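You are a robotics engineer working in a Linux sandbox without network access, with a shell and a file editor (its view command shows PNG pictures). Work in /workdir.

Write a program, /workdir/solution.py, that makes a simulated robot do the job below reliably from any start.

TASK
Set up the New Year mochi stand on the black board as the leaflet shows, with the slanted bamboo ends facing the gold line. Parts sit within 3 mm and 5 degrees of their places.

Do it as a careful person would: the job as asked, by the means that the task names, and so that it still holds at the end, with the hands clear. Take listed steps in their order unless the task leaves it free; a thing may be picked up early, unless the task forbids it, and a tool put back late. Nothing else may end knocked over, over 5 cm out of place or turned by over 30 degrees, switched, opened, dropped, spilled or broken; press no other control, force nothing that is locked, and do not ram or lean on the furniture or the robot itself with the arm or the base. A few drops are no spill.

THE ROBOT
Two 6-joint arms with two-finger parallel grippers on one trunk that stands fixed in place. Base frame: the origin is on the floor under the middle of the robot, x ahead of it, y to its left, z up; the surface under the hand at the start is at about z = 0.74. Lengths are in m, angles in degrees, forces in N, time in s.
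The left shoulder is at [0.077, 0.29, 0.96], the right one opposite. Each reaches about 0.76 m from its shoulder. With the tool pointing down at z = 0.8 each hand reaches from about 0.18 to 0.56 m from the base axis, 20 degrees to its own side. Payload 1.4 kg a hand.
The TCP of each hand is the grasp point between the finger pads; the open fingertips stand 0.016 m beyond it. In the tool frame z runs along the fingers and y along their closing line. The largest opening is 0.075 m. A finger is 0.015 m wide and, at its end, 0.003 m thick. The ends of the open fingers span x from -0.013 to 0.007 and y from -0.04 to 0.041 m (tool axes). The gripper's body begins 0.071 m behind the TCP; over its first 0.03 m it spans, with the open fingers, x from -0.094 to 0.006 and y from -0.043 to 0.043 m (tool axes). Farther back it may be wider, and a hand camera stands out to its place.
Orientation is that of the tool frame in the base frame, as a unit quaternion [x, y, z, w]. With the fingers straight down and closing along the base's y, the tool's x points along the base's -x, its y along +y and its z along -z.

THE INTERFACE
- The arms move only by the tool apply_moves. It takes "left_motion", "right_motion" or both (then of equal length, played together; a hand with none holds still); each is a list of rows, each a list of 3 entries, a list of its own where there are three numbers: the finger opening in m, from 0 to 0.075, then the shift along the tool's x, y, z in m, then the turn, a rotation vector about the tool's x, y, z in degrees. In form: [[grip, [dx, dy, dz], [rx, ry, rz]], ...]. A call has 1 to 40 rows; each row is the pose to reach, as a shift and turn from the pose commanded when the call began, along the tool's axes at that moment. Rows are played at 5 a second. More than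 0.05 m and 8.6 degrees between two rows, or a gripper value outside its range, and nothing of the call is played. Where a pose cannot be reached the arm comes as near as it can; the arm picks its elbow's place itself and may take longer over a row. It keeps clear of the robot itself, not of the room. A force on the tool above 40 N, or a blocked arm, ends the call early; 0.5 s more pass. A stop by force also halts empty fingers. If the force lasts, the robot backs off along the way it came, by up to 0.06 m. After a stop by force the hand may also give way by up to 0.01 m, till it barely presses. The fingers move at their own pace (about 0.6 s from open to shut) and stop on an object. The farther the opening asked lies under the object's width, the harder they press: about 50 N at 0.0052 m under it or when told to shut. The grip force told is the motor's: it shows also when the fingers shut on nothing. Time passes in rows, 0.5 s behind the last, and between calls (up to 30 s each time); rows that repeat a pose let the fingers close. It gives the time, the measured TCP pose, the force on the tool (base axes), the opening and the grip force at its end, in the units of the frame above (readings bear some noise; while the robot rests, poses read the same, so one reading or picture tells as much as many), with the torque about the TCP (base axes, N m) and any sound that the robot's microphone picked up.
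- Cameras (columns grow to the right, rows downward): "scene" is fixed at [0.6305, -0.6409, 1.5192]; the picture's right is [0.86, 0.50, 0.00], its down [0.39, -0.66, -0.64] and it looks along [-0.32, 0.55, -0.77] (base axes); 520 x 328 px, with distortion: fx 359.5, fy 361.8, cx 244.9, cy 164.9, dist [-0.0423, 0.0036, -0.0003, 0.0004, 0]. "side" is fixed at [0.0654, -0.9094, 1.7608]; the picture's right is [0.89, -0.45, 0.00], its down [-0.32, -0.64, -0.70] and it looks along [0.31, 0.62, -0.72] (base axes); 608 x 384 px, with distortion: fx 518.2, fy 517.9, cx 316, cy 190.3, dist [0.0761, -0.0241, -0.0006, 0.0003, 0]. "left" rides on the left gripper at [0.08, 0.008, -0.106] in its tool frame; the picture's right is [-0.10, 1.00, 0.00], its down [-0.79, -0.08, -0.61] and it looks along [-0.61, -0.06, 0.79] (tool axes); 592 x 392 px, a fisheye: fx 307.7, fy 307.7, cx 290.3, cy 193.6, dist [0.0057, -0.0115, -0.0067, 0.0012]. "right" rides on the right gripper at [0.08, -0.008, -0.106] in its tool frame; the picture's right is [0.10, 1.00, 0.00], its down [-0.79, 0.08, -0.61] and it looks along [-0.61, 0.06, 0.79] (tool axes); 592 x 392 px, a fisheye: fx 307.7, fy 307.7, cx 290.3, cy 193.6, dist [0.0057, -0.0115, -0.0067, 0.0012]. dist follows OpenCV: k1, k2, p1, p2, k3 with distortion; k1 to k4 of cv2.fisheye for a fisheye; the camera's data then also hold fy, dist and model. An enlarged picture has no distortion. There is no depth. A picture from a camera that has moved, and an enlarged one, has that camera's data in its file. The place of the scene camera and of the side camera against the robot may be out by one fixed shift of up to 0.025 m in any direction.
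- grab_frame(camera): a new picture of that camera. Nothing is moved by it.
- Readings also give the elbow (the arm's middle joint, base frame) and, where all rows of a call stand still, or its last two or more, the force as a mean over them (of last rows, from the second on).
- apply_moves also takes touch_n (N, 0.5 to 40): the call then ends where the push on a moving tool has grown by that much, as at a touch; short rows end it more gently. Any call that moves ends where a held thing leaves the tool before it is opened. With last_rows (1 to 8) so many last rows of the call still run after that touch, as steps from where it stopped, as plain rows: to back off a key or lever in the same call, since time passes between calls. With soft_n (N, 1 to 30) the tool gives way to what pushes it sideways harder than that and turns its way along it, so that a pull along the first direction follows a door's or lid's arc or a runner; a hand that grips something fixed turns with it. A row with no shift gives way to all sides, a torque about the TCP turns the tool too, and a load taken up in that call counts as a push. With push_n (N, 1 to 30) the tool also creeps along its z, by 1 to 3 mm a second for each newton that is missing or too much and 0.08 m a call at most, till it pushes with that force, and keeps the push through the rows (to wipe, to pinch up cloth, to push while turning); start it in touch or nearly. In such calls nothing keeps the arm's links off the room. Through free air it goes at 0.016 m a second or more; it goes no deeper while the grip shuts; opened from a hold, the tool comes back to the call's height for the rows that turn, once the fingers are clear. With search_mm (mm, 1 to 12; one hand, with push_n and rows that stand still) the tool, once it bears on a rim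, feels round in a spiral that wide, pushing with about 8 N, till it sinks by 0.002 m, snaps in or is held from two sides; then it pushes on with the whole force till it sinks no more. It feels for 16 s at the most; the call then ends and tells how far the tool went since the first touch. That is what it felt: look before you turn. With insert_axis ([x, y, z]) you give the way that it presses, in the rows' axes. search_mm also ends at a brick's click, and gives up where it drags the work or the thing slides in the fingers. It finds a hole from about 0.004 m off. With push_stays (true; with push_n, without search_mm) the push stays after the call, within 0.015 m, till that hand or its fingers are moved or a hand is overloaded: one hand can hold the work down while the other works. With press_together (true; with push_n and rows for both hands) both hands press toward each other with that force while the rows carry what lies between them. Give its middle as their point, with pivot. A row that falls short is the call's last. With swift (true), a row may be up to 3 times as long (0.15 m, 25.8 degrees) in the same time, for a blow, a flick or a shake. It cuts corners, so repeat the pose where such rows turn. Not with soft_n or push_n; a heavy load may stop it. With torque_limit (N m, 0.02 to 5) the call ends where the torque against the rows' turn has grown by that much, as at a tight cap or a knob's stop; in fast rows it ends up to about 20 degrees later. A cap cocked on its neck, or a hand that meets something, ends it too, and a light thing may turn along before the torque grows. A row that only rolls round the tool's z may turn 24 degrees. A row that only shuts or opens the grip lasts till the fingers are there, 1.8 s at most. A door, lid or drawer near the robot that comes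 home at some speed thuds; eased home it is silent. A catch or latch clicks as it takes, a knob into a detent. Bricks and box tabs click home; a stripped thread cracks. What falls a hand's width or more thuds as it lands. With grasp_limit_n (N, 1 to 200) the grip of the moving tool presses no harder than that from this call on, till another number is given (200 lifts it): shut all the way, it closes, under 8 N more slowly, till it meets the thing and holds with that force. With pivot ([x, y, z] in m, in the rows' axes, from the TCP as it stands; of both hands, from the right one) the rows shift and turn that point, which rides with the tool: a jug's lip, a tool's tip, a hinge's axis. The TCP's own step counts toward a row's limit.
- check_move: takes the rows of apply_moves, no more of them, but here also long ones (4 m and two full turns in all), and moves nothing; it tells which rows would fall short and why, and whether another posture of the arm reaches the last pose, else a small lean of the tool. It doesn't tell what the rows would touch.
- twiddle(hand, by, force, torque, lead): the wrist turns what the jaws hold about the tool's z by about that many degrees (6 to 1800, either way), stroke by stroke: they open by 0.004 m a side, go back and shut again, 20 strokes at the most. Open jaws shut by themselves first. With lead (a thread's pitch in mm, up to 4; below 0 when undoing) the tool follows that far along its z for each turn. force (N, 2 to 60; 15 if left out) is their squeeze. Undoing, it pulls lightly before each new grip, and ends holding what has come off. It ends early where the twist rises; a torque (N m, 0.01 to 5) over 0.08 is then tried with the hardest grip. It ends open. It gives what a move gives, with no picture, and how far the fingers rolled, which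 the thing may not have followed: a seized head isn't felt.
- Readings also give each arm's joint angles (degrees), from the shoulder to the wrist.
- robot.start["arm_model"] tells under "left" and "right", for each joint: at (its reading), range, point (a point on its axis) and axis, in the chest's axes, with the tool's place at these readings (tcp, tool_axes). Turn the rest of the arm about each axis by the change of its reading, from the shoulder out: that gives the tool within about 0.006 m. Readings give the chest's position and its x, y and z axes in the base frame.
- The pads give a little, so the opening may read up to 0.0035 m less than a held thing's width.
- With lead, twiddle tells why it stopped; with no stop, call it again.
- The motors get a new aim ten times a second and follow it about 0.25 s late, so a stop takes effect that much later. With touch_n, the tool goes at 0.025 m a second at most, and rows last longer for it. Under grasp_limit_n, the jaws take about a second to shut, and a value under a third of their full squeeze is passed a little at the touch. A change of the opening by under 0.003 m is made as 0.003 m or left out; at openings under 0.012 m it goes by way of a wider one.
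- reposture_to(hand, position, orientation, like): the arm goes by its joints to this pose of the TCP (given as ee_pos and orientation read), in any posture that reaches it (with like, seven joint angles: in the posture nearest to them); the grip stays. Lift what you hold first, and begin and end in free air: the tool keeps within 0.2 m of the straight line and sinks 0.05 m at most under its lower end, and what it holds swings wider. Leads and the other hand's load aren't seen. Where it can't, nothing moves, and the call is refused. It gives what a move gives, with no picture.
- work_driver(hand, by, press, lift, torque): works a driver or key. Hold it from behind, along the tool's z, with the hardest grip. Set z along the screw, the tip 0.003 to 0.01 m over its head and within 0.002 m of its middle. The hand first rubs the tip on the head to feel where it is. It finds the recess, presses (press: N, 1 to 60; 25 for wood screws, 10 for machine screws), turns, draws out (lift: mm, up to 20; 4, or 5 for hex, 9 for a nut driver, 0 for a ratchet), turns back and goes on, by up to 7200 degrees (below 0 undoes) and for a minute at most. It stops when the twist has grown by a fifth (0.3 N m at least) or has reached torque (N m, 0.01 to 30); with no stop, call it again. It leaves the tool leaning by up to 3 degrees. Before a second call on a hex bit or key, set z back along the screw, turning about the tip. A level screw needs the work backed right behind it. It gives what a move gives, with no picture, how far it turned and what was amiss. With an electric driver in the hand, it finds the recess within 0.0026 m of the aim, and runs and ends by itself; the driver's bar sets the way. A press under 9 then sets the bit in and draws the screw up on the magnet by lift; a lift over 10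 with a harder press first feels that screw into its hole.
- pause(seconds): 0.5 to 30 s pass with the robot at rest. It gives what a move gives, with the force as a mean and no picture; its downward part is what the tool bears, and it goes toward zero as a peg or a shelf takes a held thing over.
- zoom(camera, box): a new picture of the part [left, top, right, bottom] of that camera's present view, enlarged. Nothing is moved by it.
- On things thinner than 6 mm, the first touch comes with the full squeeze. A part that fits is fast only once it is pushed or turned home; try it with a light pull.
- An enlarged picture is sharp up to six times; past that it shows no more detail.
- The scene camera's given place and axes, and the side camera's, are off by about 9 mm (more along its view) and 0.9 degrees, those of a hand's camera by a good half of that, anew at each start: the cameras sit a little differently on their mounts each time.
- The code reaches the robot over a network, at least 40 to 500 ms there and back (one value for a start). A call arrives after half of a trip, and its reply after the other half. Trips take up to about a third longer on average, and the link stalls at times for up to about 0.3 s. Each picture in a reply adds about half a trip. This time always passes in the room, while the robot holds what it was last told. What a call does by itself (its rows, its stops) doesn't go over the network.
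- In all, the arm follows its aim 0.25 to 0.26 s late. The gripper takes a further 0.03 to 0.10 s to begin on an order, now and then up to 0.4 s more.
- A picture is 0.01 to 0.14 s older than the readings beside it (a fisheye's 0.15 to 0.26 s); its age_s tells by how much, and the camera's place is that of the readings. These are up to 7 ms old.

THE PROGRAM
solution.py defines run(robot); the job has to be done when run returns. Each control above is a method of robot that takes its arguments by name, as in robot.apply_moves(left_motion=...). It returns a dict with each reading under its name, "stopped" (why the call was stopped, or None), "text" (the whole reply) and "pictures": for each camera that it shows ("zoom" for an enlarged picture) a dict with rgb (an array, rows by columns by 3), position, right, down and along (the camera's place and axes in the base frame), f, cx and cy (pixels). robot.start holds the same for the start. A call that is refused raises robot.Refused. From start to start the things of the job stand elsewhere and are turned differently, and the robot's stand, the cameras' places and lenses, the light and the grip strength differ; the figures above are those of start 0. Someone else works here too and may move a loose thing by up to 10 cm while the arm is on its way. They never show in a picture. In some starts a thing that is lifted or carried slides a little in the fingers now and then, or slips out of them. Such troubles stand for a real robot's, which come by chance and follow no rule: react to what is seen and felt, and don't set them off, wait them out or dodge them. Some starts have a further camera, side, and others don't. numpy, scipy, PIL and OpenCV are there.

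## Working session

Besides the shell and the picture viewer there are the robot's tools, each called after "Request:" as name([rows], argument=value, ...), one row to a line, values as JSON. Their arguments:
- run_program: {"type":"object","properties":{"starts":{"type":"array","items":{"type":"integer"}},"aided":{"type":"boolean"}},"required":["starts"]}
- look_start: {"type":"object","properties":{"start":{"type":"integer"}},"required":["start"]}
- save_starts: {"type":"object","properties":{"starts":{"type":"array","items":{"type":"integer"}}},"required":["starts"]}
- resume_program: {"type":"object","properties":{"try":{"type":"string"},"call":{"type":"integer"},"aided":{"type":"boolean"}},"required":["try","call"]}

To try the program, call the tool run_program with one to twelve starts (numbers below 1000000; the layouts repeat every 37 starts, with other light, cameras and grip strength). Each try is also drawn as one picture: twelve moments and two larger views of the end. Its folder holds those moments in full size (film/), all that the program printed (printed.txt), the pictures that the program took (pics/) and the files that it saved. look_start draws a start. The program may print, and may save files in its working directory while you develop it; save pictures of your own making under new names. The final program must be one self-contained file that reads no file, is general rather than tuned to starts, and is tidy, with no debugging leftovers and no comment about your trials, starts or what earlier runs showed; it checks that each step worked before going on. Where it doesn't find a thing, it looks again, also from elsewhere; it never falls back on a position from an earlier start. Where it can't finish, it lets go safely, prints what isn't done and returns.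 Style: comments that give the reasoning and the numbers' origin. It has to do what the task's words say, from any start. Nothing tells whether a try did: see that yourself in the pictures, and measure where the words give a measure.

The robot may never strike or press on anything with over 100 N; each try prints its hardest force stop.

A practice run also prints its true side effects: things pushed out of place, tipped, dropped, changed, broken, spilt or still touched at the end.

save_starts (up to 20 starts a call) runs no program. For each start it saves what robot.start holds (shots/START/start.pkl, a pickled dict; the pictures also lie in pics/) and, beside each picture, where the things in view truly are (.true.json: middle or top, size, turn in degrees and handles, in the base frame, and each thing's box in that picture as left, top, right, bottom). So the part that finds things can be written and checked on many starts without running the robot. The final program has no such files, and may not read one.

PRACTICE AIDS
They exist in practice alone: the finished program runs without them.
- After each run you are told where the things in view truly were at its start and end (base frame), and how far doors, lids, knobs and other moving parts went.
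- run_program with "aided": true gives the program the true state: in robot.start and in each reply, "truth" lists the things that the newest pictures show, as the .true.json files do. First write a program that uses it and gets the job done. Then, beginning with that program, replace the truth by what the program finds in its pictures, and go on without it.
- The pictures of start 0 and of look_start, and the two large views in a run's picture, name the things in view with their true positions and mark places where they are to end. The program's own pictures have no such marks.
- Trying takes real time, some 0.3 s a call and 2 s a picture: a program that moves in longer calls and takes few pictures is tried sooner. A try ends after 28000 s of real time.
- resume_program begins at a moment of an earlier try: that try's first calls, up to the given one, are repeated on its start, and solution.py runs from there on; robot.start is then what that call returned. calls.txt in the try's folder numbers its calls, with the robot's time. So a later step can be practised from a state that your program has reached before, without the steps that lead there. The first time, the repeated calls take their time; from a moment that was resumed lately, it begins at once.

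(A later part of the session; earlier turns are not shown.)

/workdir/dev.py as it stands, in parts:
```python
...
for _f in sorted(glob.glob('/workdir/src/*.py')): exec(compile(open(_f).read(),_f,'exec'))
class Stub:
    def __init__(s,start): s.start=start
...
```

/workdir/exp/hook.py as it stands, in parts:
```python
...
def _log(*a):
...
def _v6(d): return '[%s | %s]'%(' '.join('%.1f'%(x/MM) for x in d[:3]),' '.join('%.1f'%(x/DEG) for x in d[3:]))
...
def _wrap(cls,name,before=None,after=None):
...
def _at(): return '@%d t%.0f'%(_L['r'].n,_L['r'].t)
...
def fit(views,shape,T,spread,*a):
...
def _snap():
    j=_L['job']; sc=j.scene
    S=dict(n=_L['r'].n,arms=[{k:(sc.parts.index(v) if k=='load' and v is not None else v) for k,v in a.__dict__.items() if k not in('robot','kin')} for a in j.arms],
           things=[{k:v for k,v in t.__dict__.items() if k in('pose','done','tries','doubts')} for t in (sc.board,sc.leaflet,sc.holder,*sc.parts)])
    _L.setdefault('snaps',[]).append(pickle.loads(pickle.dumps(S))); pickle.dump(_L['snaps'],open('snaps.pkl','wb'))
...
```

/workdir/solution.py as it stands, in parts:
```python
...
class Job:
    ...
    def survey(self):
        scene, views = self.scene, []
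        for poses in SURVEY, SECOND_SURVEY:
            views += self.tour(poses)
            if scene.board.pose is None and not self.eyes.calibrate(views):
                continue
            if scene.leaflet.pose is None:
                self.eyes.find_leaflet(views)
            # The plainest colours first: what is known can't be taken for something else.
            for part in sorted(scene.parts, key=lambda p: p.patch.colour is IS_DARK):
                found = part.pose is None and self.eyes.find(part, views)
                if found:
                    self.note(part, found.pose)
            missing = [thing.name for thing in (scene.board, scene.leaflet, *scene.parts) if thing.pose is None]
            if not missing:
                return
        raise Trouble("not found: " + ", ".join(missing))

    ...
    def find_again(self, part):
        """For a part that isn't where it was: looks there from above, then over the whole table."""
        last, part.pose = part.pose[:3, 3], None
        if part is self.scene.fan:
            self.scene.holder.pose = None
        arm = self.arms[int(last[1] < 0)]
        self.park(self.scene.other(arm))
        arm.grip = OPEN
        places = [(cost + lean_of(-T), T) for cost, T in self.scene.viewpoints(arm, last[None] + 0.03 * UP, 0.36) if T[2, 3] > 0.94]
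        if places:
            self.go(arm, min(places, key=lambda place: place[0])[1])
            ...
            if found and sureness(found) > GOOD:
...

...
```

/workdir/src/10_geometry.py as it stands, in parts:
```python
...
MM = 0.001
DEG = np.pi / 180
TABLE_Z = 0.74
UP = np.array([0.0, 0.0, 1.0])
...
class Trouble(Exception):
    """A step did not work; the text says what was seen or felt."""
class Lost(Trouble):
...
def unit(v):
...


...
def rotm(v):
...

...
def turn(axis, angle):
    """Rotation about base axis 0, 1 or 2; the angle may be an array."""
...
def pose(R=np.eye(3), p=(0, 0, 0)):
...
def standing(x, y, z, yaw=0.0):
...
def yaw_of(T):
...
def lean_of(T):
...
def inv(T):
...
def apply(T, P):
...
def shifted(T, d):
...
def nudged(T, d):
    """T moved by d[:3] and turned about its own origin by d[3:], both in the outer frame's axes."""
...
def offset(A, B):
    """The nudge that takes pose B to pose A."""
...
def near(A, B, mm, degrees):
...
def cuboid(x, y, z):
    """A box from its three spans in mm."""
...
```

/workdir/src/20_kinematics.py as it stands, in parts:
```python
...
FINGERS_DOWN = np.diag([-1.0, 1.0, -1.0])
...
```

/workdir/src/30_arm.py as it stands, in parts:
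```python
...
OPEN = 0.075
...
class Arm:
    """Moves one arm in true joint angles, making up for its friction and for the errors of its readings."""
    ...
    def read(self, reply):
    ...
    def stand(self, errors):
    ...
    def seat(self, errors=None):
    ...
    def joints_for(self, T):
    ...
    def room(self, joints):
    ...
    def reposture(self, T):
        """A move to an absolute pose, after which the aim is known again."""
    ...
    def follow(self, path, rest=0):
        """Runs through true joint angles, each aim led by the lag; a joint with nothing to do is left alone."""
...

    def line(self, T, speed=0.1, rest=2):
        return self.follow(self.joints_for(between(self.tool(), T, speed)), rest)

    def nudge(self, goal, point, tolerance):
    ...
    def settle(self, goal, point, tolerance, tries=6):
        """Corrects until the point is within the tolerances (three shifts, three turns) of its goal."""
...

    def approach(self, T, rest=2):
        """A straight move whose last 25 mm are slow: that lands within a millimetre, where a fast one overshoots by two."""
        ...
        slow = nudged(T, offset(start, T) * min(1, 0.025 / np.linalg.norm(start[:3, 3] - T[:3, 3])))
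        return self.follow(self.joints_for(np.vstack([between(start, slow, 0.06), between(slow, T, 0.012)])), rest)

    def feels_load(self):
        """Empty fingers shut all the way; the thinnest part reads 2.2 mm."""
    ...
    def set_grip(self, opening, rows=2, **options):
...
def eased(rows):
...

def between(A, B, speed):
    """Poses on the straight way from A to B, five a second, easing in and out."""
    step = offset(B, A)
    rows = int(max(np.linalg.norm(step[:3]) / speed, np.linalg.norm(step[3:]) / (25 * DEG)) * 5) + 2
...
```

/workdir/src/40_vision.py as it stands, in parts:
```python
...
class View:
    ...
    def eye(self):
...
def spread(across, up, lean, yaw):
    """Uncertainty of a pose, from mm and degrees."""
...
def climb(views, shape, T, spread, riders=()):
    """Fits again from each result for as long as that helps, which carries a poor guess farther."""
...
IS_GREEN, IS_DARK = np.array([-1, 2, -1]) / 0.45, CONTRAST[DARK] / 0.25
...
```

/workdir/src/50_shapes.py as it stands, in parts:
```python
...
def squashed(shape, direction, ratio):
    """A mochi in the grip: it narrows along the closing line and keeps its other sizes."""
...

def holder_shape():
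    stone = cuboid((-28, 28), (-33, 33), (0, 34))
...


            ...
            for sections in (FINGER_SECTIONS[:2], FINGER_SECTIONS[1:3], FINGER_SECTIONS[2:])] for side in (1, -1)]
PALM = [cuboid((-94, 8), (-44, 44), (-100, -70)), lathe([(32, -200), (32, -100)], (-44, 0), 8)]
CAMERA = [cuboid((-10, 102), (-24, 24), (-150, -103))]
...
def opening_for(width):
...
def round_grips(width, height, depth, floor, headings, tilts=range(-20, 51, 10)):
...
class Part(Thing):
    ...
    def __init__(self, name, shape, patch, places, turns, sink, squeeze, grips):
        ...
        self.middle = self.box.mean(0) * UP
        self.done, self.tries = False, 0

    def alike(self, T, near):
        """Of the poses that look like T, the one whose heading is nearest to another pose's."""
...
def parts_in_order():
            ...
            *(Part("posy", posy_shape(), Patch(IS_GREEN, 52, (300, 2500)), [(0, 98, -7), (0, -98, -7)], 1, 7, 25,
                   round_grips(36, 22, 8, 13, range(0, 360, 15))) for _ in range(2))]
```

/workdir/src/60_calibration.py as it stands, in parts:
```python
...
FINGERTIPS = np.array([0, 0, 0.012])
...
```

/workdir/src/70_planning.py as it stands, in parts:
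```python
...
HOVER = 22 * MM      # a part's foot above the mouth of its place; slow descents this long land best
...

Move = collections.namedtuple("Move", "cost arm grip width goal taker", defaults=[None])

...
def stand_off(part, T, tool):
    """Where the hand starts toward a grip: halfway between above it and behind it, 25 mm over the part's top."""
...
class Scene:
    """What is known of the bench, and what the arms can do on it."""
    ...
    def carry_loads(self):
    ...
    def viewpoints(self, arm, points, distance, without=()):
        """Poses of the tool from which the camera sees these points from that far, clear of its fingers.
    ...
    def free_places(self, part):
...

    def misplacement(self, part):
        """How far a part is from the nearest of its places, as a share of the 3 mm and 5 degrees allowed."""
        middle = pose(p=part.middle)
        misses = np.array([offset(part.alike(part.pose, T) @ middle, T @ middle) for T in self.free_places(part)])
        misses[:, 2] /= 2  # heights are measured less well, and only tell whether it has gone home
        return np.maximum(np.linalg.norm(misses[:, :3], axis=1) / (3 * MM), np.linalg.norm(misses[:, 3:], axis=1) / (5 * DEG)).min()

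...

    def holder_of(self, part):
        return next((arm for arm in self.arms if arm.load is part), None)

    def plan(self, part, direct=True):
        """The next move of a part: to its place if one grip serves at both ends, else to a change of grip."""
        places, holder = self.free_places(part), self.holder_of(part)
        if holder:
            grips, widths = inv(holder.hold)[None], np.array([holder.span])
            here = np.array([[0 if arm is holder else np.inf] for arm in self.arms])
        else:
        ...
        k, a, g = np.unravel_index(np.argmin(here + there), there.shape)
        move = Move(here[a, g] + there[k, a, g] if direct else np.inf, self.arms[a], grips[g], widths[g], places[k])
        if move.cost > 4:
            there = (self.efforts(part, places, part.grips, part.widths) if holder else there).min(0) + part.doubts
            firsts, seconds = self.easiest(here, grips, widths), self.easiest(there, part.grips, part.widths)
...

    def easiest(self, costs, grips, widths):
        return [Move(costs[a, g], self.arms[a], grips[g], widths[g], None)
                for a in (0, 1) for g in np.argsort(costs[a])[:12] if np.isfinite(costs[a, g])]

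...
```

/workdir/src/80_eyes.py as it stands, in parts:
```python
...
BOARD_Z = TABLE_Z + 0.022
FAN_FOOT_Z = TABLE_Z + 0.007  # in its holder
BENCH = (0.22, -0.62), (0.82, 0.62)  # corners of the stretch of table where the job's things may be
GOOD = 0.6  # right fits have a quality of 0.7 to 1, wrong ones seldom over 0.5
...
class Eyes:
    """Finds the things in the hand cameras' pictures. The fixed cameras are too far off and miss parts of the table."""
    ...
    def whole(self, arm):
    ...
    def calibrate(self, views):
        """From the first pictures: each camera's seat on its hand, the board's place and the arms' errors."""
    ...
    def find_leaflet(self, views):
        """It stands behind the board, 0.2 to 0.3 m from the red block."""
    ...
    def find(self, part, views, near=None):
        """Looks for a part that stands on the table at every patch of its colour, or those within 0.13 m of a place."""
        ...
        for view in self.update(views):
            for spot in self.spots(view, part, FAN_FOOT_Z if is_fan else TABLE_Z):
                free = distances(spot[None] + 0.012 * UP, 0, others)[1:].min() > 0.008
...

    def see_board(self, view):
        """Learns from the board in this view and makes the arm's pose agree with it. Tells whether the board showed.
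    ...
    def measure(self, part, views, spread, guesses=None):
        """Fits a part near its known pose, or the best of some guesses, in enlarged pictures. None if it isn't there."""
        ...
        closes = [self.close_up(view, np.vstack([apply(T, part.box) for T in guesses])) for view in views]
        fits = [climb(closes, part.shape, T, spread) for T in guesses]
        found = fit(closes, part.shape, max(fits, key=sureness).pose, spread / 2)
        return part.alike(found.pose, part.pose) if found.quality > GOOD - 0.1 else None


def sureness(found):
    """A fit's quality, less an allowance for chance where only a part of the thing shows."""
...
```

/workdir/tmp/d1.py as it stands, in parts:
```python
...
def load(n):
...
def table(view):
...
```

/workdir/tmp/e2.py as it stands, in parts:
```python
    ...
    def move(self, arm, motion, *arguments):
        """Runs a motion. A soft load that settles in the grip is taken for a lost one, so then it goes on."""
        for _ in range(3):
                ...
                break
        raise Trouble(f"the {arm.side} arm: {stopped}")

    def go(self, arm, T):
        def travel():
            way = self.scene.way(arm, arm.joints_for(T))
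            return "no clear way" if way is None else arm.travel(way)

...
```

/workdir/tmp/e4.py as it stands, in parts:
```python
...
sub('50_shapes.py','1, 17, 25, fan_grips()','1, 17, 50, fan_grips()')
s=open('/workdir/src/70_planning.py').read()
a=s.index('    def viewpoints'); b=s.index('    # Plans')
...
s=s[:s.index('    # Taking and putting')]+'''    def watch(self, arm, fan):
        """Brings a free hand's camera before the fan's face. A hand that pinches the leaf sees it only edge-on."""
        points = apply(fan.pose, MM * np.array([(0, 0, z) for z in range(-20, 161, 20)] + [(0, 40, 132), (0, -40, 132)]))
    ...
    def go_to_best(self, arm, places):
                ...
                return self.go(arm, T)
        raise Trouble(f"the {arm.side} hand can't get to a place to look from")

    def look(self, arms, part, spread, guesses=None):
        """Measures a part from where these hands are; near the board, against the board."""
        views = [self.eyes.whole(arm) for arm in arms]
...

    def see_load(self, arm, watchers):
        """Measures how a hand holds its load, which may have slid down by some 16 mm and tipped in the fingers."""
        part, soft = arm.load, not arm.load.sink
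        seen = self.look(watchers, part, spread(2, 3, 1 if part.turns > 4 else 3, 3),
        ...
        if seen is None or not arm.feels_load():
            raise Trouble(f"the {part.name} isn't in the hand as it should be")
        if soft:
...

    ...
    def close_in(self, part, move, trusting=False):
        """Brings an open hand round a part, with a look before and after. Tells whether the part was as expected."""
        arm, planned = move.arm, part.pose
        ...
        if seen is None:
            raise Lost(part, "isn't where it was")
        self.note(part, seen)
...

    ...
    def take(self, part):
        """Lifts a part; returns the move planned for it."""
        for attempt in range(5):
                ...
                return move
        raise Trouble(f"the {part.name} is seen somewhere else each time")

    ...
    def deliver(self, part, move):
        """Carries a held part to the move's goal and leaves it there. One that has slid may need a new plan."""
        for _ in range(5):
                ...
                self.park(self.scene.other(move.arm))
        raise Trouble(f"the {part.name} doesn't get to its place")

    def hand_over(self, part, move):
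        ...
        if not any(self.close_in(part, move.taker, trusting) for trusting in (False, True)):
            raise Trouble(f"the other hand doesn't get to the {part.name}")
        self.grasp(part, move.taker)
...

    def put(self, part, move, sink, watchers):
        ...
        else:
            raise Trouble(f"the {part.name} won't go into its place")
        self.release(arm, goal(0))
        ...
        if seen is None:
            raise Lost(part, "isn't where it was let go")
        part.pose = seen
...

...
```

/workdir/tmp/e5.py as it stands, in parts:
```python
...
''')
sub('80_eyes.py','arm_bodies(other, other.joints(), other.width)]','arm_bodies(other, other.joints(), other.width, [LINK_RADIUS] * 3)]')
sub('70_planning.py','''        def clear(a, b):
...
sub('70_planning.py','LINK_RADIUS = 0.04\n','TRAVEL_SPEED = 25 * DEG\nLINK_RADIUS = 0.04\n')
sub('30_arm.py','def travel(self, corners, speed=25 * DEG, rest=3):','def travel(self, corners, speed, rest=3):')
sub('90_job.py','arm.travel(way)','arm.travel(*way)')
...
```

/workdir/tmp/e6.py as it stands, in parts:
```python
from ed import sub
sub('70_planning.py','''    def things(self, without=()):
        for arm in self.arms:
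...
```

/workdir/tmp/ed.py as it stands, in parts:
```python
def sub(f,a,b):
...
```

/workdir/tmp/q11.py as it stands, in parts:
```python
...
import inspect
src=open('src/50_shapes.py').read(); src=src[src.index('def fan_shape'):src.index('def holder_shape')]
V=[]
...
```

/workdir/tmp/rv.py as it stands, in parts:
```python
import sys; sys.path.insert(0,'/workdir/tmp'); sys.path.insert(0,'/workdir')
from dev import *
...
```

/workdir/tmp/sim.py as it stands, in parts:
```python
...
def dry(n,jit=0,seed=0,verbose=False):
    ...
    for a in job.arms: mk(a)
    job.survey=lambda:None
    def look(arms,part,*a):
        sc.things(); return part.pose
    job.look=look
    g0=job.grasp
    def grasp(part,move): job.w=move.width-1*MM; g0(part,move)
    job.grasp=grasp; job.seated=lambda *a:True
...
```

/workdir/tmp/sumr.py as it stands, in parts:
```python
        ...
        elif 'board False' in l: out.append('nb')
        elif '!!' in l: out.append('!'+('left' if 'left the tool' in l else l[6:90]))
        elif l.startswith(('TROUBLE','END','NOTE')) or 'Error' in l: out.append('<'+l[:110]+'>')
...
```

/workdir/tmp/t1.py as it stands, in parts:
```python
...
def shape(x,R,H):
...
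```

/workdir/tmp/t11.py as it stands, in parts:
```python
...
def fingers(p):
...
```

```bash
cd /workdir; cat > tmp/e7.py <<'E'
from ed import sub
# arm
sub('30_arm.py','''    def line(self, T, speed=0.1, rest=2):
        return self.follow(self.joints_for(between(self.tool(), T, speed)), rest)
''','''    def straight(self, A, B, speed):
        """Joint angles along the straight way from A to B, five a second. A stretched arm turns its joints
        far for a short way; a joint's turn counts as the arc of a 0.2 m lever."""
        step = offset(B, A)
        length = max(np.linalg.norm(step[:3]), 0.2 * np.abs(self.joints_for(B) - self.joints_for(A)).max())
        return self.joints_for(nudged(A, eased(int(length / speed * 5) + 2)[:, None] * step))

    def line(self, T, speed):
        return self.follow(self.straight(self.tool(), T, speed), rest=2)

    def stir(self, T):
        """Two shrinking level circles round T: a part that has caught on its mouth's ledge finds the way in."""
        left = np.linspace(1, 0, 17)[:, None]
        circles = 2.5 * MM * np.sqrt(left) * turn(2, 4 * np.pi * left[:, 0])[:, 0]
        return self.follow(self.joints_for(shifted(T, circles)), rest=2)
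''')
sub('30_arm.py','''    def approach(self, T, rest=2):''','''    def approach(self, T):''')
sub('30_arm.py','''        return self.follow(self.joints_for(np.vstack([between(start, slow, 0.06), between(slow, T, 0.012)])), rest)''','''        return self.follow(np.vstack([self.straight(start, slow, 0.06), self.straight(slow, T, 0.012)]), rest=2)''')
s=open('/workdir/src/30_arm.py').read(); open('/workdir/src/30_arm.py','w').write(s[:s.index('\n\ndef between')])
sub('50_shapes.py','PALM = [cuboid((-94, 8), (-44, 44)','PALM = [cuboid((-94, 13), (-44, 44)')
sub('50_shapes.py','round_grips(36, 22, 8, 13, range(0, 360, 15)))','round_grips(36, 22, 8, 13, range(0, 360, 15), range(10, 61, 10)))')
sub('50_shapes.py','''        self.done, self.tries = False, 0
''','''        self.done, self.lost, self.tries = False, False, 0

    def doubt(self, arm, grip):
        apart = offset(self.grips, grip) / ([15 * MM] * 3 + [25 * DEG] * 3)
        self.doubts[int(arm.side == "right")] += np.exp(-np.sum(apart ** 2, 1))
''')
# planning
sub('70_planning.py','''Move = collections.namedtuple("Move", "cost arm grip width goal taker", defaults=[None])''',
'''# A part's way to a goal with one grip. Sink: how deep it goes in there. Taker: the other hand's move, at a hand-over.
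Move = collections.namedtuple("Move", "cost arm grip width goal sink taker", defaults=[None, 0, None])''')
sub('70_planning.py','grips[g], widths[g], places[k])','grips[g], widths[g], places[k], part.sink)')
sub('70_planning.py','grips[g], widths[g], None)','grips[g], widths[g])')
sub('70_planning.py','''    def misplacement(self, part):
        """How far a part is from the nearest of its places, as a share of the 3 mm and 5 degrees allowed."""
        middle = pose(p=part.middle)
        misses = np.array([offset(part.alike(part.pose, T) @ middle, T @ middle) for T in self.free_places(part)])
        misses[:, 2] /= 2  # heights are measured less well, and only tell whether it has gone home
''','''    def drift_below(self, part):
        """How far the part that carries this one in the stack stands off its own place."""
        n = self.parts.index(part)
        return (self.parts[n - 1].pose - self.board.pose)[:3, 3] * (1, 1, 0) if 0 < n < 5 and self.parts[n - 1].done else np.zeros(3)

    def misplacement(self, part):
        """How far a part is from the nearest of its places, as a share of the 3 mm and 5 degrees allowed.
        In the stack, it has to suit both the board and the part below."""
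        middle = pose(p=part.middle)
        misses = np.array([offset(part.alike(part.pose, T) @ middle, T @ middle) for T in self.free_places(part)])
        misses[:, 2] /= 2  # heights are measured less well, and only tell whether it has gone home
        misses[:, :3] = max(misses[:, :3], misses[:, :3] - self.drift_below(part), key=np.linalg.norm)
''')
sub('70_planning.py','''    def plan(self, part, direct=True):
        """The next move of a part: to its place if one grip serves at both ends, else to a change of grip."""
        places, holder = self.free_places(part), self.holder_of(part)
''','''    def topmost(self, part):
        """The highest part that rests on this one, or the part itself."""
        pile = [other for other in self.parts if other.pose is not None and not other.lost
                and np.linalg.norm((other.pose - part.pose)[:2, 3]) < 0.035]
        return max(pile, key=lambda other: apply(other.pose, other.middle)[2])

    def plan(self, part, direct=True):
        """The next move of a part: to its place if one grip serves at both ends, else to a change of grip."""
        places, holder = shifted(self.free_places(part), self.drift_below(part) / 2), self.holder_of(part)
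''')
sub('80_eyes.py','''        fits = [climb(closes, part.shape, T, spread) for T in guesses]
        found = fit(closes, part.shape, max(fits, key=sureness).pose, spread / 2)
''','''        holder = self.scene.holder
        riders = [(holder.shape, IN_HOLDER)] if part is self.scene.fan and self.scene.in_holder() else []
        fits = [climb(closes, part.shape, T, spread, riders) for T in guesses]
        found = fit(closes, part.shape, max(fits, key=sureness).pose, spread / 2, riders)
''')
sub('80_eyes.py','''        holder = self.scene.holder
        riders = [(holder.shape, IN_HOLDER)]''','''        riders = [(self.scene.holder.shape, inv(IN_HOLDER))]''')
sub('80_eyes.py','''FAN_FOOT_Z = TABLE_Z + 0.007  # in its holder
''','')
sub('80_eyes.py','FAN_FOOT_Z if is_fan else TABLE_Z','TABLE_Z + is_fan * IN_HOLDER[2, 3]')
sub('50_shapes.py','''def holder_shape():''','''IN_HOLDER = standing(0, 0, 7 * MM)  # the fan's pose in its stone holder


def holder_shape():''')
sub('70_planning.py','''    def topmost(self, part):''','''    def in_holder(self):
        return self.holder.pose is not None and not self.holder_of(self.fan) and near(self.fan.pose, self.holder.pose @ IN_HOLDER, 8, 10)

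    def topmost(self, part):''')
s=open('/workdir/src/70_planning.py').read().replace('holder_of','hand_with').replace('places, holder =','places, hand =').replace('if holder:','if hand:').replace('inv(holder.hold)','inv(hand.hold)').replace('holder.span','hand.span').replace('arm is holder','arm is hand').replace('if holder else','if hand else')
open('/workdir/src/70_planning.py','w').write(s)
s=open('/workdir/exp/hook.py').read().replace('holder_of','hand_with').replace("'pose','done'","'pose','lost','done'"); open('/workdir/exp/hook.py','w').write(s)
E
python3 tmp/e7.py
cat > src/90_job.py <<'E'


# ---------------------------------------------------------------- the job

# Poses of the tool as (ahead, outward, height, heading inward, lean), well above all that stands on the table.
PARK = 0.22, 0.52, 0.99, -50, 0
SURVEY = [(0.30, 0.44, 0.99, -10, 5), (0.36, 0.38, 1.0, 0, 27), (0.36, 0.12, 1.0, 15, 27), (0.31, 0.16, 0.99, 10, 5)]
SECOND_SURVEY = [(0.26, 0.30, 0.98, 25, -5), (0.38, 0.24, 1.02, -30, 25), (0.38, 0.42, 1.02, 35, 25), (0.27, 0.05, 0.98, -15, 0)]


def lookout(arm, ahead, outward, height, heading, lean):
    R = turn(2, arm.kin.sign * heading * DEG) @ turn(1, -lean * DEG) @ FINGERS_DOWN
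    return pose(R, (ahead, -arm.kin.sign * outward, height))


class Job:
    def __init__(self, robot):
        self.arms = [Arm(robot, side) for side in ("left", "right")]
        self.scene = Scene(self.arms)
        self.eyes = Eyes(robot, self.scene)
        self.troubles = Trouble, robot.Refused
        self.setbacks = 0  # since a part was last taken up

    # Getting about

    def move(self, arm, motion, *arguments):
        """Runs a motion. A soft load that settles in the grip is taken for a lost one, so then it goes on."""
        for _ in range(3):
            stopped = motion(*arguments)
            self.scene.carry_loads()
            if arm.load and not arm.feels_load():
                raise Lost(arm.load, "has slipped out of the fingers")
            if not stopped:
                return
            if "left the tool" not in stopped:
                break
        raise Trouble(f"the {arm.side} arm: {stopped}")

    def go(self, arm, T):
        def travel():
            way = self.scene.way(arm, arm.joints_for(T))
            return "no clear way" if way is None else arm.travel(*way)

        if arm.astray:
            arm.reposture(arm.tool())
        arm.drift = np.eye(4)
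        self.move(arm, travel)

    def go_to_best(self, arm, places):
        arm.grip = OPEN
        for _, T in sorted(places, key=lambda place: place[0])[:10]:
            if self.scene.way(arm, arm.joints_for(T)) is not None:
                return self.go(arm, T)
        raise Trouble(f"the {arm.side} hand can't get to a place to look from")

    def park(self, arm):
        if np.linalg.norm(offset(arm.tool(), lookout(arm, *PARK))[:3]) > 0.03:
            self.go(arm, lookout(arm, *PARK))

    # Looking round

    def tour(self, poses):
        views = []
        for arm in self.arms:
            self.park(self.scene.other(arm))
            arm.grip = OPEN
            for where in poses:
                self.go(arm, lookout(arm, *where))
                views.append(self.eyes.whole(arm))
        return views

    def survey(self):
        """Looks over the table for all that isn't known; if something stays hidden, from other places too."""
        scene, views = self.scene, []
        for poses in SURVEY, SECOND_SURVEY:
            views += self.tour(poses)
            if scene.board.pose is None and not self.eyes.calibrate(views):
                continue
            if scene.leaflet.pose is None:
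                self.eyes.find_leaflet(views)
            # The plainest colours first: what is known can't be taken for something else.
            for part in sorted(scene.parts, key=lambda p: p.patch.colour is IS_DARK):
                found = part.pose is None and self.eyes.find(part, views)
                if found:
                    self.note(part, found.pose, part is scene.fan)
            missing = [thing.name for thing in (scene.board, scene.leaflet, *scene.parts) if thing.pose is None]
            if not missing:
                return
        raise Trouble("not found: " + ", ".join(missing))

    def note(self, part, T, with_holder=False):
        if with_holder or (part is self.scene.fan and self.scene.in_holder()):
            self.scene.holder.pose = standing(*T[:2, 3], TABLE_Z, yaw_of(T))
        part.pose, part.lost, hand = T, False, self.scene.hand_with(part)
        if hand:
            hand.hold = inv(hand.tool()) @ T

    def on_board(self, part):
        return self.scene.board.shape.solids[0].distance(apply(inv(self.scene.board.pose), part.pose[:3, 3]) * (1, 1, 0)) < 1e-6

    def find_again(self, part):
        """For a part that isn't where it was: looks there from above, then over the whole table."""
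        last, arm = part.pose[:3, 3], self.arms[int(part.pose[1, 3] < 0)]
        self.park(self.scene.other(arm))
        places = [(cost + lean_of(-T), T) for cost, T in self.scene.viewpoints(arm, last[None] + 0.03 * UP, 0.36) if T[2, 3] > 0.94]
        part.pose = None
        self.go_to_best(arm, places)
        found = self.eyes.find(part, [self.eyes.whole(arm)], last)
        if found and sureness(found) > GOOD:
            self.note(part, found.pose, part is self.scene.fan)

    def watch(self, arm, fan):
        """Brings a free hand's camera before the fan's face. A hand that pinches the leaf sees it only edge-on."""
        points = apply(fan.pose, MM * np.array([(0, 0, z) for z in range(-20, 161, 20)] + [(0, 40, 132), (0, -40, 132)]))
        self.go_to_best(arm, [(cost - 3 * abs(unit(points.mean(0) - (T @ arm.seat())[:3, 3]) @ fan.pose[:3, 0]), T)
                              for distance in (0.23, 0.3) for cost, T in self.scene.viewpoints(arm, points, distance, [fan])])

    def look(self, arms, part, spread, guesses=None):
        """Measures a part from where these hands are; near the board, against the board."""
        views = [self.eyes.whole(arm) for arm in arms]
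        if self.on_board(part):
            for view in views:
                self.eyes.see_board(view)
        return self.eyes.measure(part, views, spread, None if guesses is None else guesses(part.pose))

    def see_load(self, arm, watchers):
        """Measures how a hand holds its load, which may have slid down by some 16 mm and tipped in the fingers.
        The stalks of a posy are in the hand's shadow and the fan is flat between the pads, so these keep their heading."""
        part = arm.load
        seen = self.look(watchers, part, spread(2, 3, 1 if part.turns > 4 else 3, 0.7 if part.sink and part.turns == 1 else 3),
                         lambda T: [shifted(T, -drop * MM * UP) for drop in (0, 8, 16)])
        if seen is None:
            raise Trouble(f"the {part.name} isn't in the hand as it should be")
        if not part.sink:
            # A round outline tells its direction well but not its distance; that follows from its sliding only downward.
            middle, expected = apply(seen, part.middle), apply(part.pose, part.middle)
            sight = middle - (arm.tool() @ arm.seat())[:3, 3]
            seen = shifted(seen, sight * ((expected - middle)[:2] @ sight[:2]) / (sight[:2] @ sight[:2]))
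        self.note(part, seen)

    # Taking

    def close_in(self, part, move, trusting=False):
        """Brings an open hand round a part, with a look before and after. Tells whether the part was as expected."""
        arm, planned, is_fan = move.arm, part.pose, part is self.scene.fan
        arm.grip = opening_for(move.width)
        self.go(arm, stand_off(part, part.pose, part.pose @ move.grip))
        # From afar, the heading of a posy or of the orange is easily mistaken; edge-on, the fan's can't be bettered.
        yaws = range(0, 360, 30) if part.turns == 1 and not is_fan else [0]
        seen = self.look([arm], part, spread(3, 2, 0.7, 1.5 if is_fan else 10),
                         lambda T: [T @ standing(0, 0, 0, yaw * DEG) for yaw in yaws])
        if seen is None:
            raise Lost(part, "isn't where it was")
        self.note(part, seen)
        if not near(seen, planned, 8, 8):
            return False
        self.move(arm, arm.approach, part.pose @ move.grip)
        seen = self.look([arm], part, spread(1.5, 1.5, 0.7, 1))
        if seen is not None and near(seen, part.pose, 5, 8):
            self.note(part, seen)
        elif not trusting:
            self.back_off(arm, part)
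            return False
        return True

    def back_off(self, arm, part):
        self.move(arm, arm.line, stand_off(part, part.pose, arm.tool()), 0.05)

    def grasp(self, part, move):
        arm = move.arm
        arm.settle(part.pose @ move.grip, FINGERTIPS, np.array([2 * MM, 2 * MM, 1.7 * MM, 4 * DEG, 4 * DEG, 4 * DEG]), 3)
        if part.squeeze < 7:  # from close by, the fingers meet soft food more slowly
            arm.set_grip(move.width + 4 * MM, grasp_limit_n=part.squeeze)
        arm.set_grip(0, 3, grasp_limit_n=part.squeeze)
        if not (arm.feels_load() and 0.75 * move.width - 2 * MM < arm.width < move.width + 4 * MM):
            width = arm.width
            arm.set_grip(opening_for(move.width))
            self.back_off(arm, part)
            raise Trouble(f"the fingers closed to {width / MM:.0f} mm on the {part.name}")
        if "mochi" in part.name:
            part.shape = squashed(part.shape, move.grip[:3, 1], (arm.width + 2 * MM) / np.ptp(part.box[:, 0]))
        # The fingers centre the part between them, and lay the fan flat.
        hold = inv(arm.tool()) @ part.pose
        if part is self.scene.fan:
            hold = pose(rotm(np.cross((hold @ move.grip)[:3, 1], (0, 1, 0)))) @ hold
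        arm.load, arm.hold, arm.span = part, shifted(hold, (0, -(hold @ move.grip)[1, 3], 0)), move.width
        part.done, self.setbacks = False, 0

    def take(self, part, direct):
        """Lifts a part; returns the move planned for it."""
        for attempt in range(5):
            move = self.scene.plan(part, direct)
            self.park(self.scene.other(move.arm))
            try:
                if self.close_in(part, move, trusting=attempt >= 2):  # from the grip, the hand may hide too much of it
                    self.grasp(part, move)
                    self.lift(move.arm, 0.045 if part is self.scene.fan else 0.03)
                    return move
            except self.troubles:
                part.doubt(move.arm, move.grip)
                raise
        raise Lost(part, "is seen somewhere else each time")

    def lift(self, arm, height):
        self.move(arm, arm.line, shifted(arm.tool(), height * UP), 0.04)

    # Putting

    def deliver(self, part, move, direct):
        """Carries a held part to the move's goal and leaves it there. One that has slid may need a new plan."""
        for _ in range(5):
            arm, other = move.arm, self.scene.other(move.arm)
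            self.park(other)
            self.go(arm, self.staging(move))
            watchers = [arm]
            if part is self.scene.fan:
                self.watch(other, part)
                watchers = [other] if move.taker else [arm, other]
            self.see_load(arm, watchers)
            if not near(inv(arm.hold), move.grip, 7, 6):
                move = self.scene.plan(part, direct)
            elif move.taker:
                self.hand_over(part, move)
                move = self.scene.plan(part)
            else:
                return self.put(part, move, watchers)
        raise Trouble(f"the {part.name} doesn't get to its place")

    def staging(self, move):
        """The tool's pose at the end of a carry. The fan's slot is only 12 mm from the dish, too near
        for a fast arm, so the fan stops farther back or, if that is too far for the arm, higher up."""
        arm, hover = move.arm, 0 if move.taker else move.sink + HOVER
        shifts = [(0.012, 0, hover), (0, 0, hover + 0.07)] if arm.load is self.scene.fan and move.sink else []
        tools = [move.goal @ pose(p=shift) @ inv(arm.hold) for shift in shifts + [(0, 0, hover)]]
        return max(tools, key=lambda T: min(arm.room(arm.joints_for(T)), 14 * DEG))

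    def hand_over(self, part, move):
        if not any(self.close_in(part, move.taker, trusting) for trusting in (False, True)):
            raise Trouble(f"the other hand doesn't get to the {part.name}")
        self.grasp(part, move.taker)
        self.release(move.arm)

    def put(self, part, move, watchers):
        arm, sink, board = move.arm, move.sink, self.scene.board
        place = inv(board.pose) @ move.goal
        tolerance = np.array([0.7 * MM, 0.7 * MM, (3 if sink else 1.5) * MM, 2 * DEG, 2 * DEG, 2 * DEG])
        if not (sink or self.on_board(part)):
            tolerance[:2] = 5 * MM

        def goal(height):
            return shifted(board.pose @ place, height * UP)

        def tool(height):
            return goal(height) @ inv(arm.hold)

        def miss():
            return offset(arm.tool() @ arm.hold, goal(0))

        for _ in range(4):
            for _ in range(2):
                if not near(arm.tool(), tool(sink + HOVER), 5, 4):
                    self.move(arm, arm.line, tool(sink + HOVER), 0.03)
                    self.see_load(arm, watchers)
            if sink:
                self.move(arm, arm.approach, tool(sink + 6 * MM))
                if miss()[2] > sink + MM:
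                    arm.settle(tool(max(miss()[2], sink + 3 * MM)), arm.hold[:3, 3], tolerance, 4)
                self.move(arm, arm.line, tool(-4 * MM), 0.01)
                if miss()[2] > 2 * MM:
                    self.move(arm, arm.stir, tool(-6 * MM))
                self.see_load(arm, watchers)
            else:
                # Each further move scatters by a millimetre, so what needs no pushing in is let go just over its place.
                self.move(arm, arm.approach, tool(3 * MM))
                arm.settle(tool(1.5 * MM), arm.hold[:3, 3], tolerance, 4)
            if self.seated(part, miss(), sink, tolerance):
                break
            self.move(arm, arm.line, tool(sink + HOVER), 0.03)
            self.see_load(arm, watchers)
        else:
            raise Trouble(f"the {part.name} won't go into its place")
        self.release(arm, goal(0))
        seen = self.look(watchers, part, spread(2, 1.5, 1.5, 3))
        if seen is None:
            raise Lost(part, "isn't where it was let go")
        part.pose = seen
        if self.on_board(part):
            part.tries += 1
            part.done = self.scene.misplacement(part) < (0.7 if part.tries < 4 else 1)

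    def seated(self, part, miss, sink, tolerance):
        if sink:
            return miss[2] < 3.2 * MM  # the ledges in the mouths hold a part 4 mm up or more
        return np.all(np.abs(miss - [0, 0, 1.5 * MM, 0, 0, 0]) < 2 * tolerance)

    def release(self, arm, T=None):
        part, arm.load = arm.load, None
        part.pose, part.shape = part.pose if T is None else T, part.free_shape
        arm.set_grip(opening_for(arm.span))
        self.back_off(arm, part)

    # The whole job

    def inspect(self):
        """A last look at the finished stand from both sides. Tells whether every part is still in its place."""
        scene = self.scene
        points = np.array([apply(part.pose, part.middle) for part in scene.parts])
        for arm in self.arms:
            self.park(arm)
        for arm in self.arms:
            self.go_to_best(arm, [(cost - 2 * lean_of(-T), T) for cost, T in scene.viewpoints(arm, points, 0.28, scene.parts)
                                  if arm.kin.sign * (scene.board.pose - T @ arm.seat())[1, 3] > 0.12])
        views = [self.eyes.whole(arm) for arm in self.arms]
        for view in views:
            self.eyes.see_board(view)
        for part in scene.parts:
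            seen = self.eyes.measure(part, views, spread(2, 1.5, 1.5, 3))
            if seen is not None:
                part.pose = seen
                scene.misplacement(part)
        return True

    def advance(self):
        """One step toward the finished stand. Tells whether it is finished."""
        scene = self.scene
        due = next((part for part in scene.parts if not part.done), None)
        held = next((arm.load for arm in self.arms if arm.load), None)
        lost = [part for part in scene.parts if part.lost and part.pose is not None]
        if held:
            direct = held is due and self.setbacks < 2
            self.deliver(held, scene.plan(held, direct), direct)
        elif lost:
            self.find_again(lost[0])
        elif due is None:
            return self.inspect()
        elif scene.leaflet.pose is None or due.pose is None:
            self.survey()
        else:
            part = scene.topmost(due)
            self.deliver(part, self.take(part, part is due), part is due)
        return False

    def recover(self, trouble):
        """Takes note of what a trouble tells, and draws the hands away from the table."""
        self.setbacks += 1
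        if isinstance(trouble, Lost) and not self.scene.hand_with(trouble.part):
            trouble.part.lost, trouble.part.done = True, False
        for arm in self.arms:
            if arm.load and not arm.feels_load():
                arm.load.lost, arm.load.shape, arm.load = True, arm.load.free_shape, None
            way = UP if arm.load else unit(UP - arm.tool()[:3, 2])
            T = shifted(arm.tool(), 0.03 * way)
            if arm.tool()[2, 3] < 0.9 and arm.room(arm.joints_for(T)) > 0:
                arm.line(T, 0.04)

    def work(self):
        for _ in range(40):
            try:
                if self.advance():
                    break
            except self.troubles as trouble:
                self.recover(trouble)
                if self.setbacks > 4:
                    break
        for arm in self.arms:
            self.park(arm)


def run(robot):
    Job(robot).work()
E
sed -i "s/class Stub:/class Stub:\n    Refused=ZeroDivisionError/" dev.py
python3 - <<'E'
import sys; sys.path.insert(0,'/workdir/tmp')
from ed import sub
sub('tmp/sim.py',"    job.survey=lambda:None\n","    job.survey=lambda:None\n    job.eyes.whole=job.eyes.see_board=lambda *a:None; job.eyes.measure=lambda p,*a:p.pose\n    r0=job.recover\n    def recover(t): out.append('TROUBLE %s'%t); r0(t)\n    job.recover=recover\n")
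E
cat >> exp/hook.py <<'E'
_wrap(Arm,'stir',after=lambda r,s,T:_log('  stir',_at(),_v6(offset(s.tool(),shifted(T,6*MM*UP)))))
_wrap(Job,'inspect',before=lambda s:_log('INSPECT',_at()))
E
export PYTHONPATH=$PYTHONPATH:/workdir/tmp; (timeout 560 python3 tmp/sim.py 0 1 2 3 4 5 6 7 8 9 > tmp/pa.txt 2>&1 &  timeout 560 python3 tmp/sim.py 10 11 12 13 14 15 16 17 18 19 > tmp/pb.txt 2>&1; wait); cat tmp/pa.txt tmp/pb.txt | sed 's/ | /|/g'
```

```text
0 0 13s/224s pedl 0.3|disr 0.1|larr 1.0|smar 0.7|orar 0.8|fanr 0.3|face 0.85|posl 1.0|posr 0.4 OK
1 0 12s/274s pedl 0.2|disl 0.1|larr 1.1|smar 0.8|oral 0.9|fanHr 3.0|face 0.17|fanl 0.4|face 0.93|posl 0.4|posr 0.4 OK
2 0 12s/260s pedl 0.3|disl 0.2|larr 1.0|smar 0.7|orar 0.5|fanHr 2.9|face 0.68|fanl 0.4|face 0.93|posl 1.1|posr 0.4 OK
3 0 13s/217s pedl 0.1|disl 0.1|larr 1.0|smar 0.8|orar 0.5|fanr 0.3|face 0.85|posl 0.4|posr 0.9 OK
4 0 16s/262s pedr 0.2|disl 0.2|larr 1.0|smar 0.7|orar 0.7|fanl 1.3|face 0.93|pos*l 1.5|posl 0.4|posr 1.1 OK
5 0 11s/280s pedr 0.2|disl 0.4|larr 1.0|smar 0.7|orar 2.0|fanHr 4.2|face 0.81|fanl 1.0|tight|face 0.87|posl 0.5|pos*r 1.5|posr 0.4 OK
6 0 11s/262s pedl 0.8|disl 0.1|larr 1.1|smar 0.8|orar 0.6|fanHr 3.0|face 0.25|fanl 0.4|face 0.93|posl 1.0|posr 0.4 OK
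7 0 18s/236s pedl 0.2|disl 0.1|larr 1.0|smar 0.7|orar 1.3|fanr 0.3|face 0.85|posr 1.1|posl 0.5 OK
8 0 12s/226s pedr 0.1|disl 0.2|larr 1.0|smar 0.7|orar 0.5|fanr 0.4|face 0.85|posl 0.4|posr 0.4 OK
9 0 17s/257s pedl 0.2|disl 0.1|larr 1.1|smar 0.7|orar 0.5|fanr 0.5|face 0.93|posr 0.4|pos*r 1.5|posl 0.4 OK
10 0 13s/231s pedl 0.3|disl 0.2|larr 1.0|smar 0.7|orar 0.5|fanr 0.7|face 0.93|posl 0.4|posr 0.6 OK
11 0 14s/277s pedl 0.2|disl 0.1|larr 1.1|smar 0.7|orar 0.6|fanHr 2.8|face 0.68|fanl 0.4|TROUBLE the left arm: no clear way|fanl 0.4|TROUBLE the left arm: no clear way|fanHl 1.9|face 0.59|fanr 0.4|tight|face 0.93|posl 0.4|posr 2.2 OK
12 0 17s/299s pedl 0.1|disl 0.1|larr 1.1|smal 0.7|oral 0.7|fanHr 3.0|face 0.17|fanl 0.4|face 0.93|posl 0.8|pos*r 1.5|posl 0.4 OK
13 0 18s/285s pedl 0.2|disl 0.1|larr 1.0|smar 0.7|orar 0.6|fanHr 3.9|face 0.68|fanl 0.3|face 0.93|pos*l 1.5|posl 0.4|posr 1.4 OK
14 0 16s/262s pedr 0.1|disl 0.1|larr 1.8|smar 0.7|orar 0.5|fanr 0.4|face 0.85|posr 1.5|pos*r 1.5|posl 0.4 OK
15 0 10s/286s pedr 0.2|disl 0.4|larr 1.0|smar 0.7|orar 0.5|fanHr 3.0|face 0.38|fanl 1.0|tight|face 0.87|posl 0.4|pos*r 1.5|posr 0.4 OK
16 0 17s/260s pedl 0.2|disl 0.1|larr 1.5|tight|smar 0.7|orar 1.0|fanr 0.4|face 0.85|pos*l 1.5|posl 0.4|posr 0.4 OK
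17 0 13s/261s pedl 0.2|disl 0.1|larr 1.1|smar 0.7|orar 0.8|fanHr 2.9|face 0.83|fanl 0.4|tight|face 0.85|posr 0.8|posl 0.4 OK
18 0 11s/263s pedl 0.2|disl 0.2|larr 1.1|smal 0.7|oral 0.6|fanr 0.6|face 0.93|posl 0.4|pos*r 1.7|posr 0.4 OK
19 0 10s/247s pedl 0.1|disl 0.2|larl 1.1|smal 0.7|oral 0.7|fanl 0.9|face 0.85|posl 0.4|pos*r 1.5|posr 0.4 OK
```

```bash
cd /workdir && ls src exp tmp | head -150 && wc -l src/*.py && cat build.py
```

```text
exp:
base.py
e1.py
e2.py
e3.py
e4.py
e5.py
e6.py
g1.py
g5.py
hook.py
log.py
model.py
probe.py
vis.py

src:
10_geometry.py
20_kinematics.py
30_arm.py
40_vision.py
50_shapes.py
60_calibration.py
70_planning.py
80_eyes.py
90_job.py

tmp:
X.pkl
a.png
a.txt
b.png
b.txt
bfit.py
cal.pkl
cal1.pkl
cal1.py
cal11.pkl
cal13.pkl
cal14.pkl
cal16.pkl
cal19.pkl
cal2.py
cal3.pkl
cal3.py
cal4.pkl
cal5.pkl
cal6.pkl
cal7.pkl
cal8.pkl
ch.pkl
d1.py
d2.py
d3.py
d4.py
d5.py
d6.py
e1.py
e2.py
e3.py
e4.py
e5.py
e6.py
e7.py
ed.py
err2.pkl
f1.py
f2.py
f3.py
fr.py
g.py
g1.py
lay.py
m1.py
m2.py
m3.py
m4.py
m5.py
o1
o2
p1.py
p2.py
p3.py
p4.py
pa.txt
parts.py
pb.txt
q1.py
q10.py
q11.py
q2.py
q3.py
q4.py
q5.py
q6.py
q7.py
q8.py
q9.py
r.py
rv.py
s.png
s1.png
s7.png
shapes0.py
show.py
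sim.py
snap.py
sumr.py
t1.py
t10.py
t11.py
t2.py
t3.py
t4.py
t5.py
t6.py
t7.py
t8.py
t9.py
v1.py
v2.py
v3.py
ws.py
  176 src/10_geometry.py
   75 src/20_kinematics.py
  194 src/30_arm.py
  256 src/40_vision.py
  238 src/50_shapes.py
   44 src/60_calibration.py
  282 src/70_planning.py
  141 src/80_eyes.py
  370 src/90_job.py
 1776 total
import sys,glob
def build(files,out='solution.py'):
    open(out,'w').write(''.join(open(f).read() for f in files))
if __name__=='__main__':
    build(sys.argv[1:] or sorted(glob.glob('src/*.py')))
```

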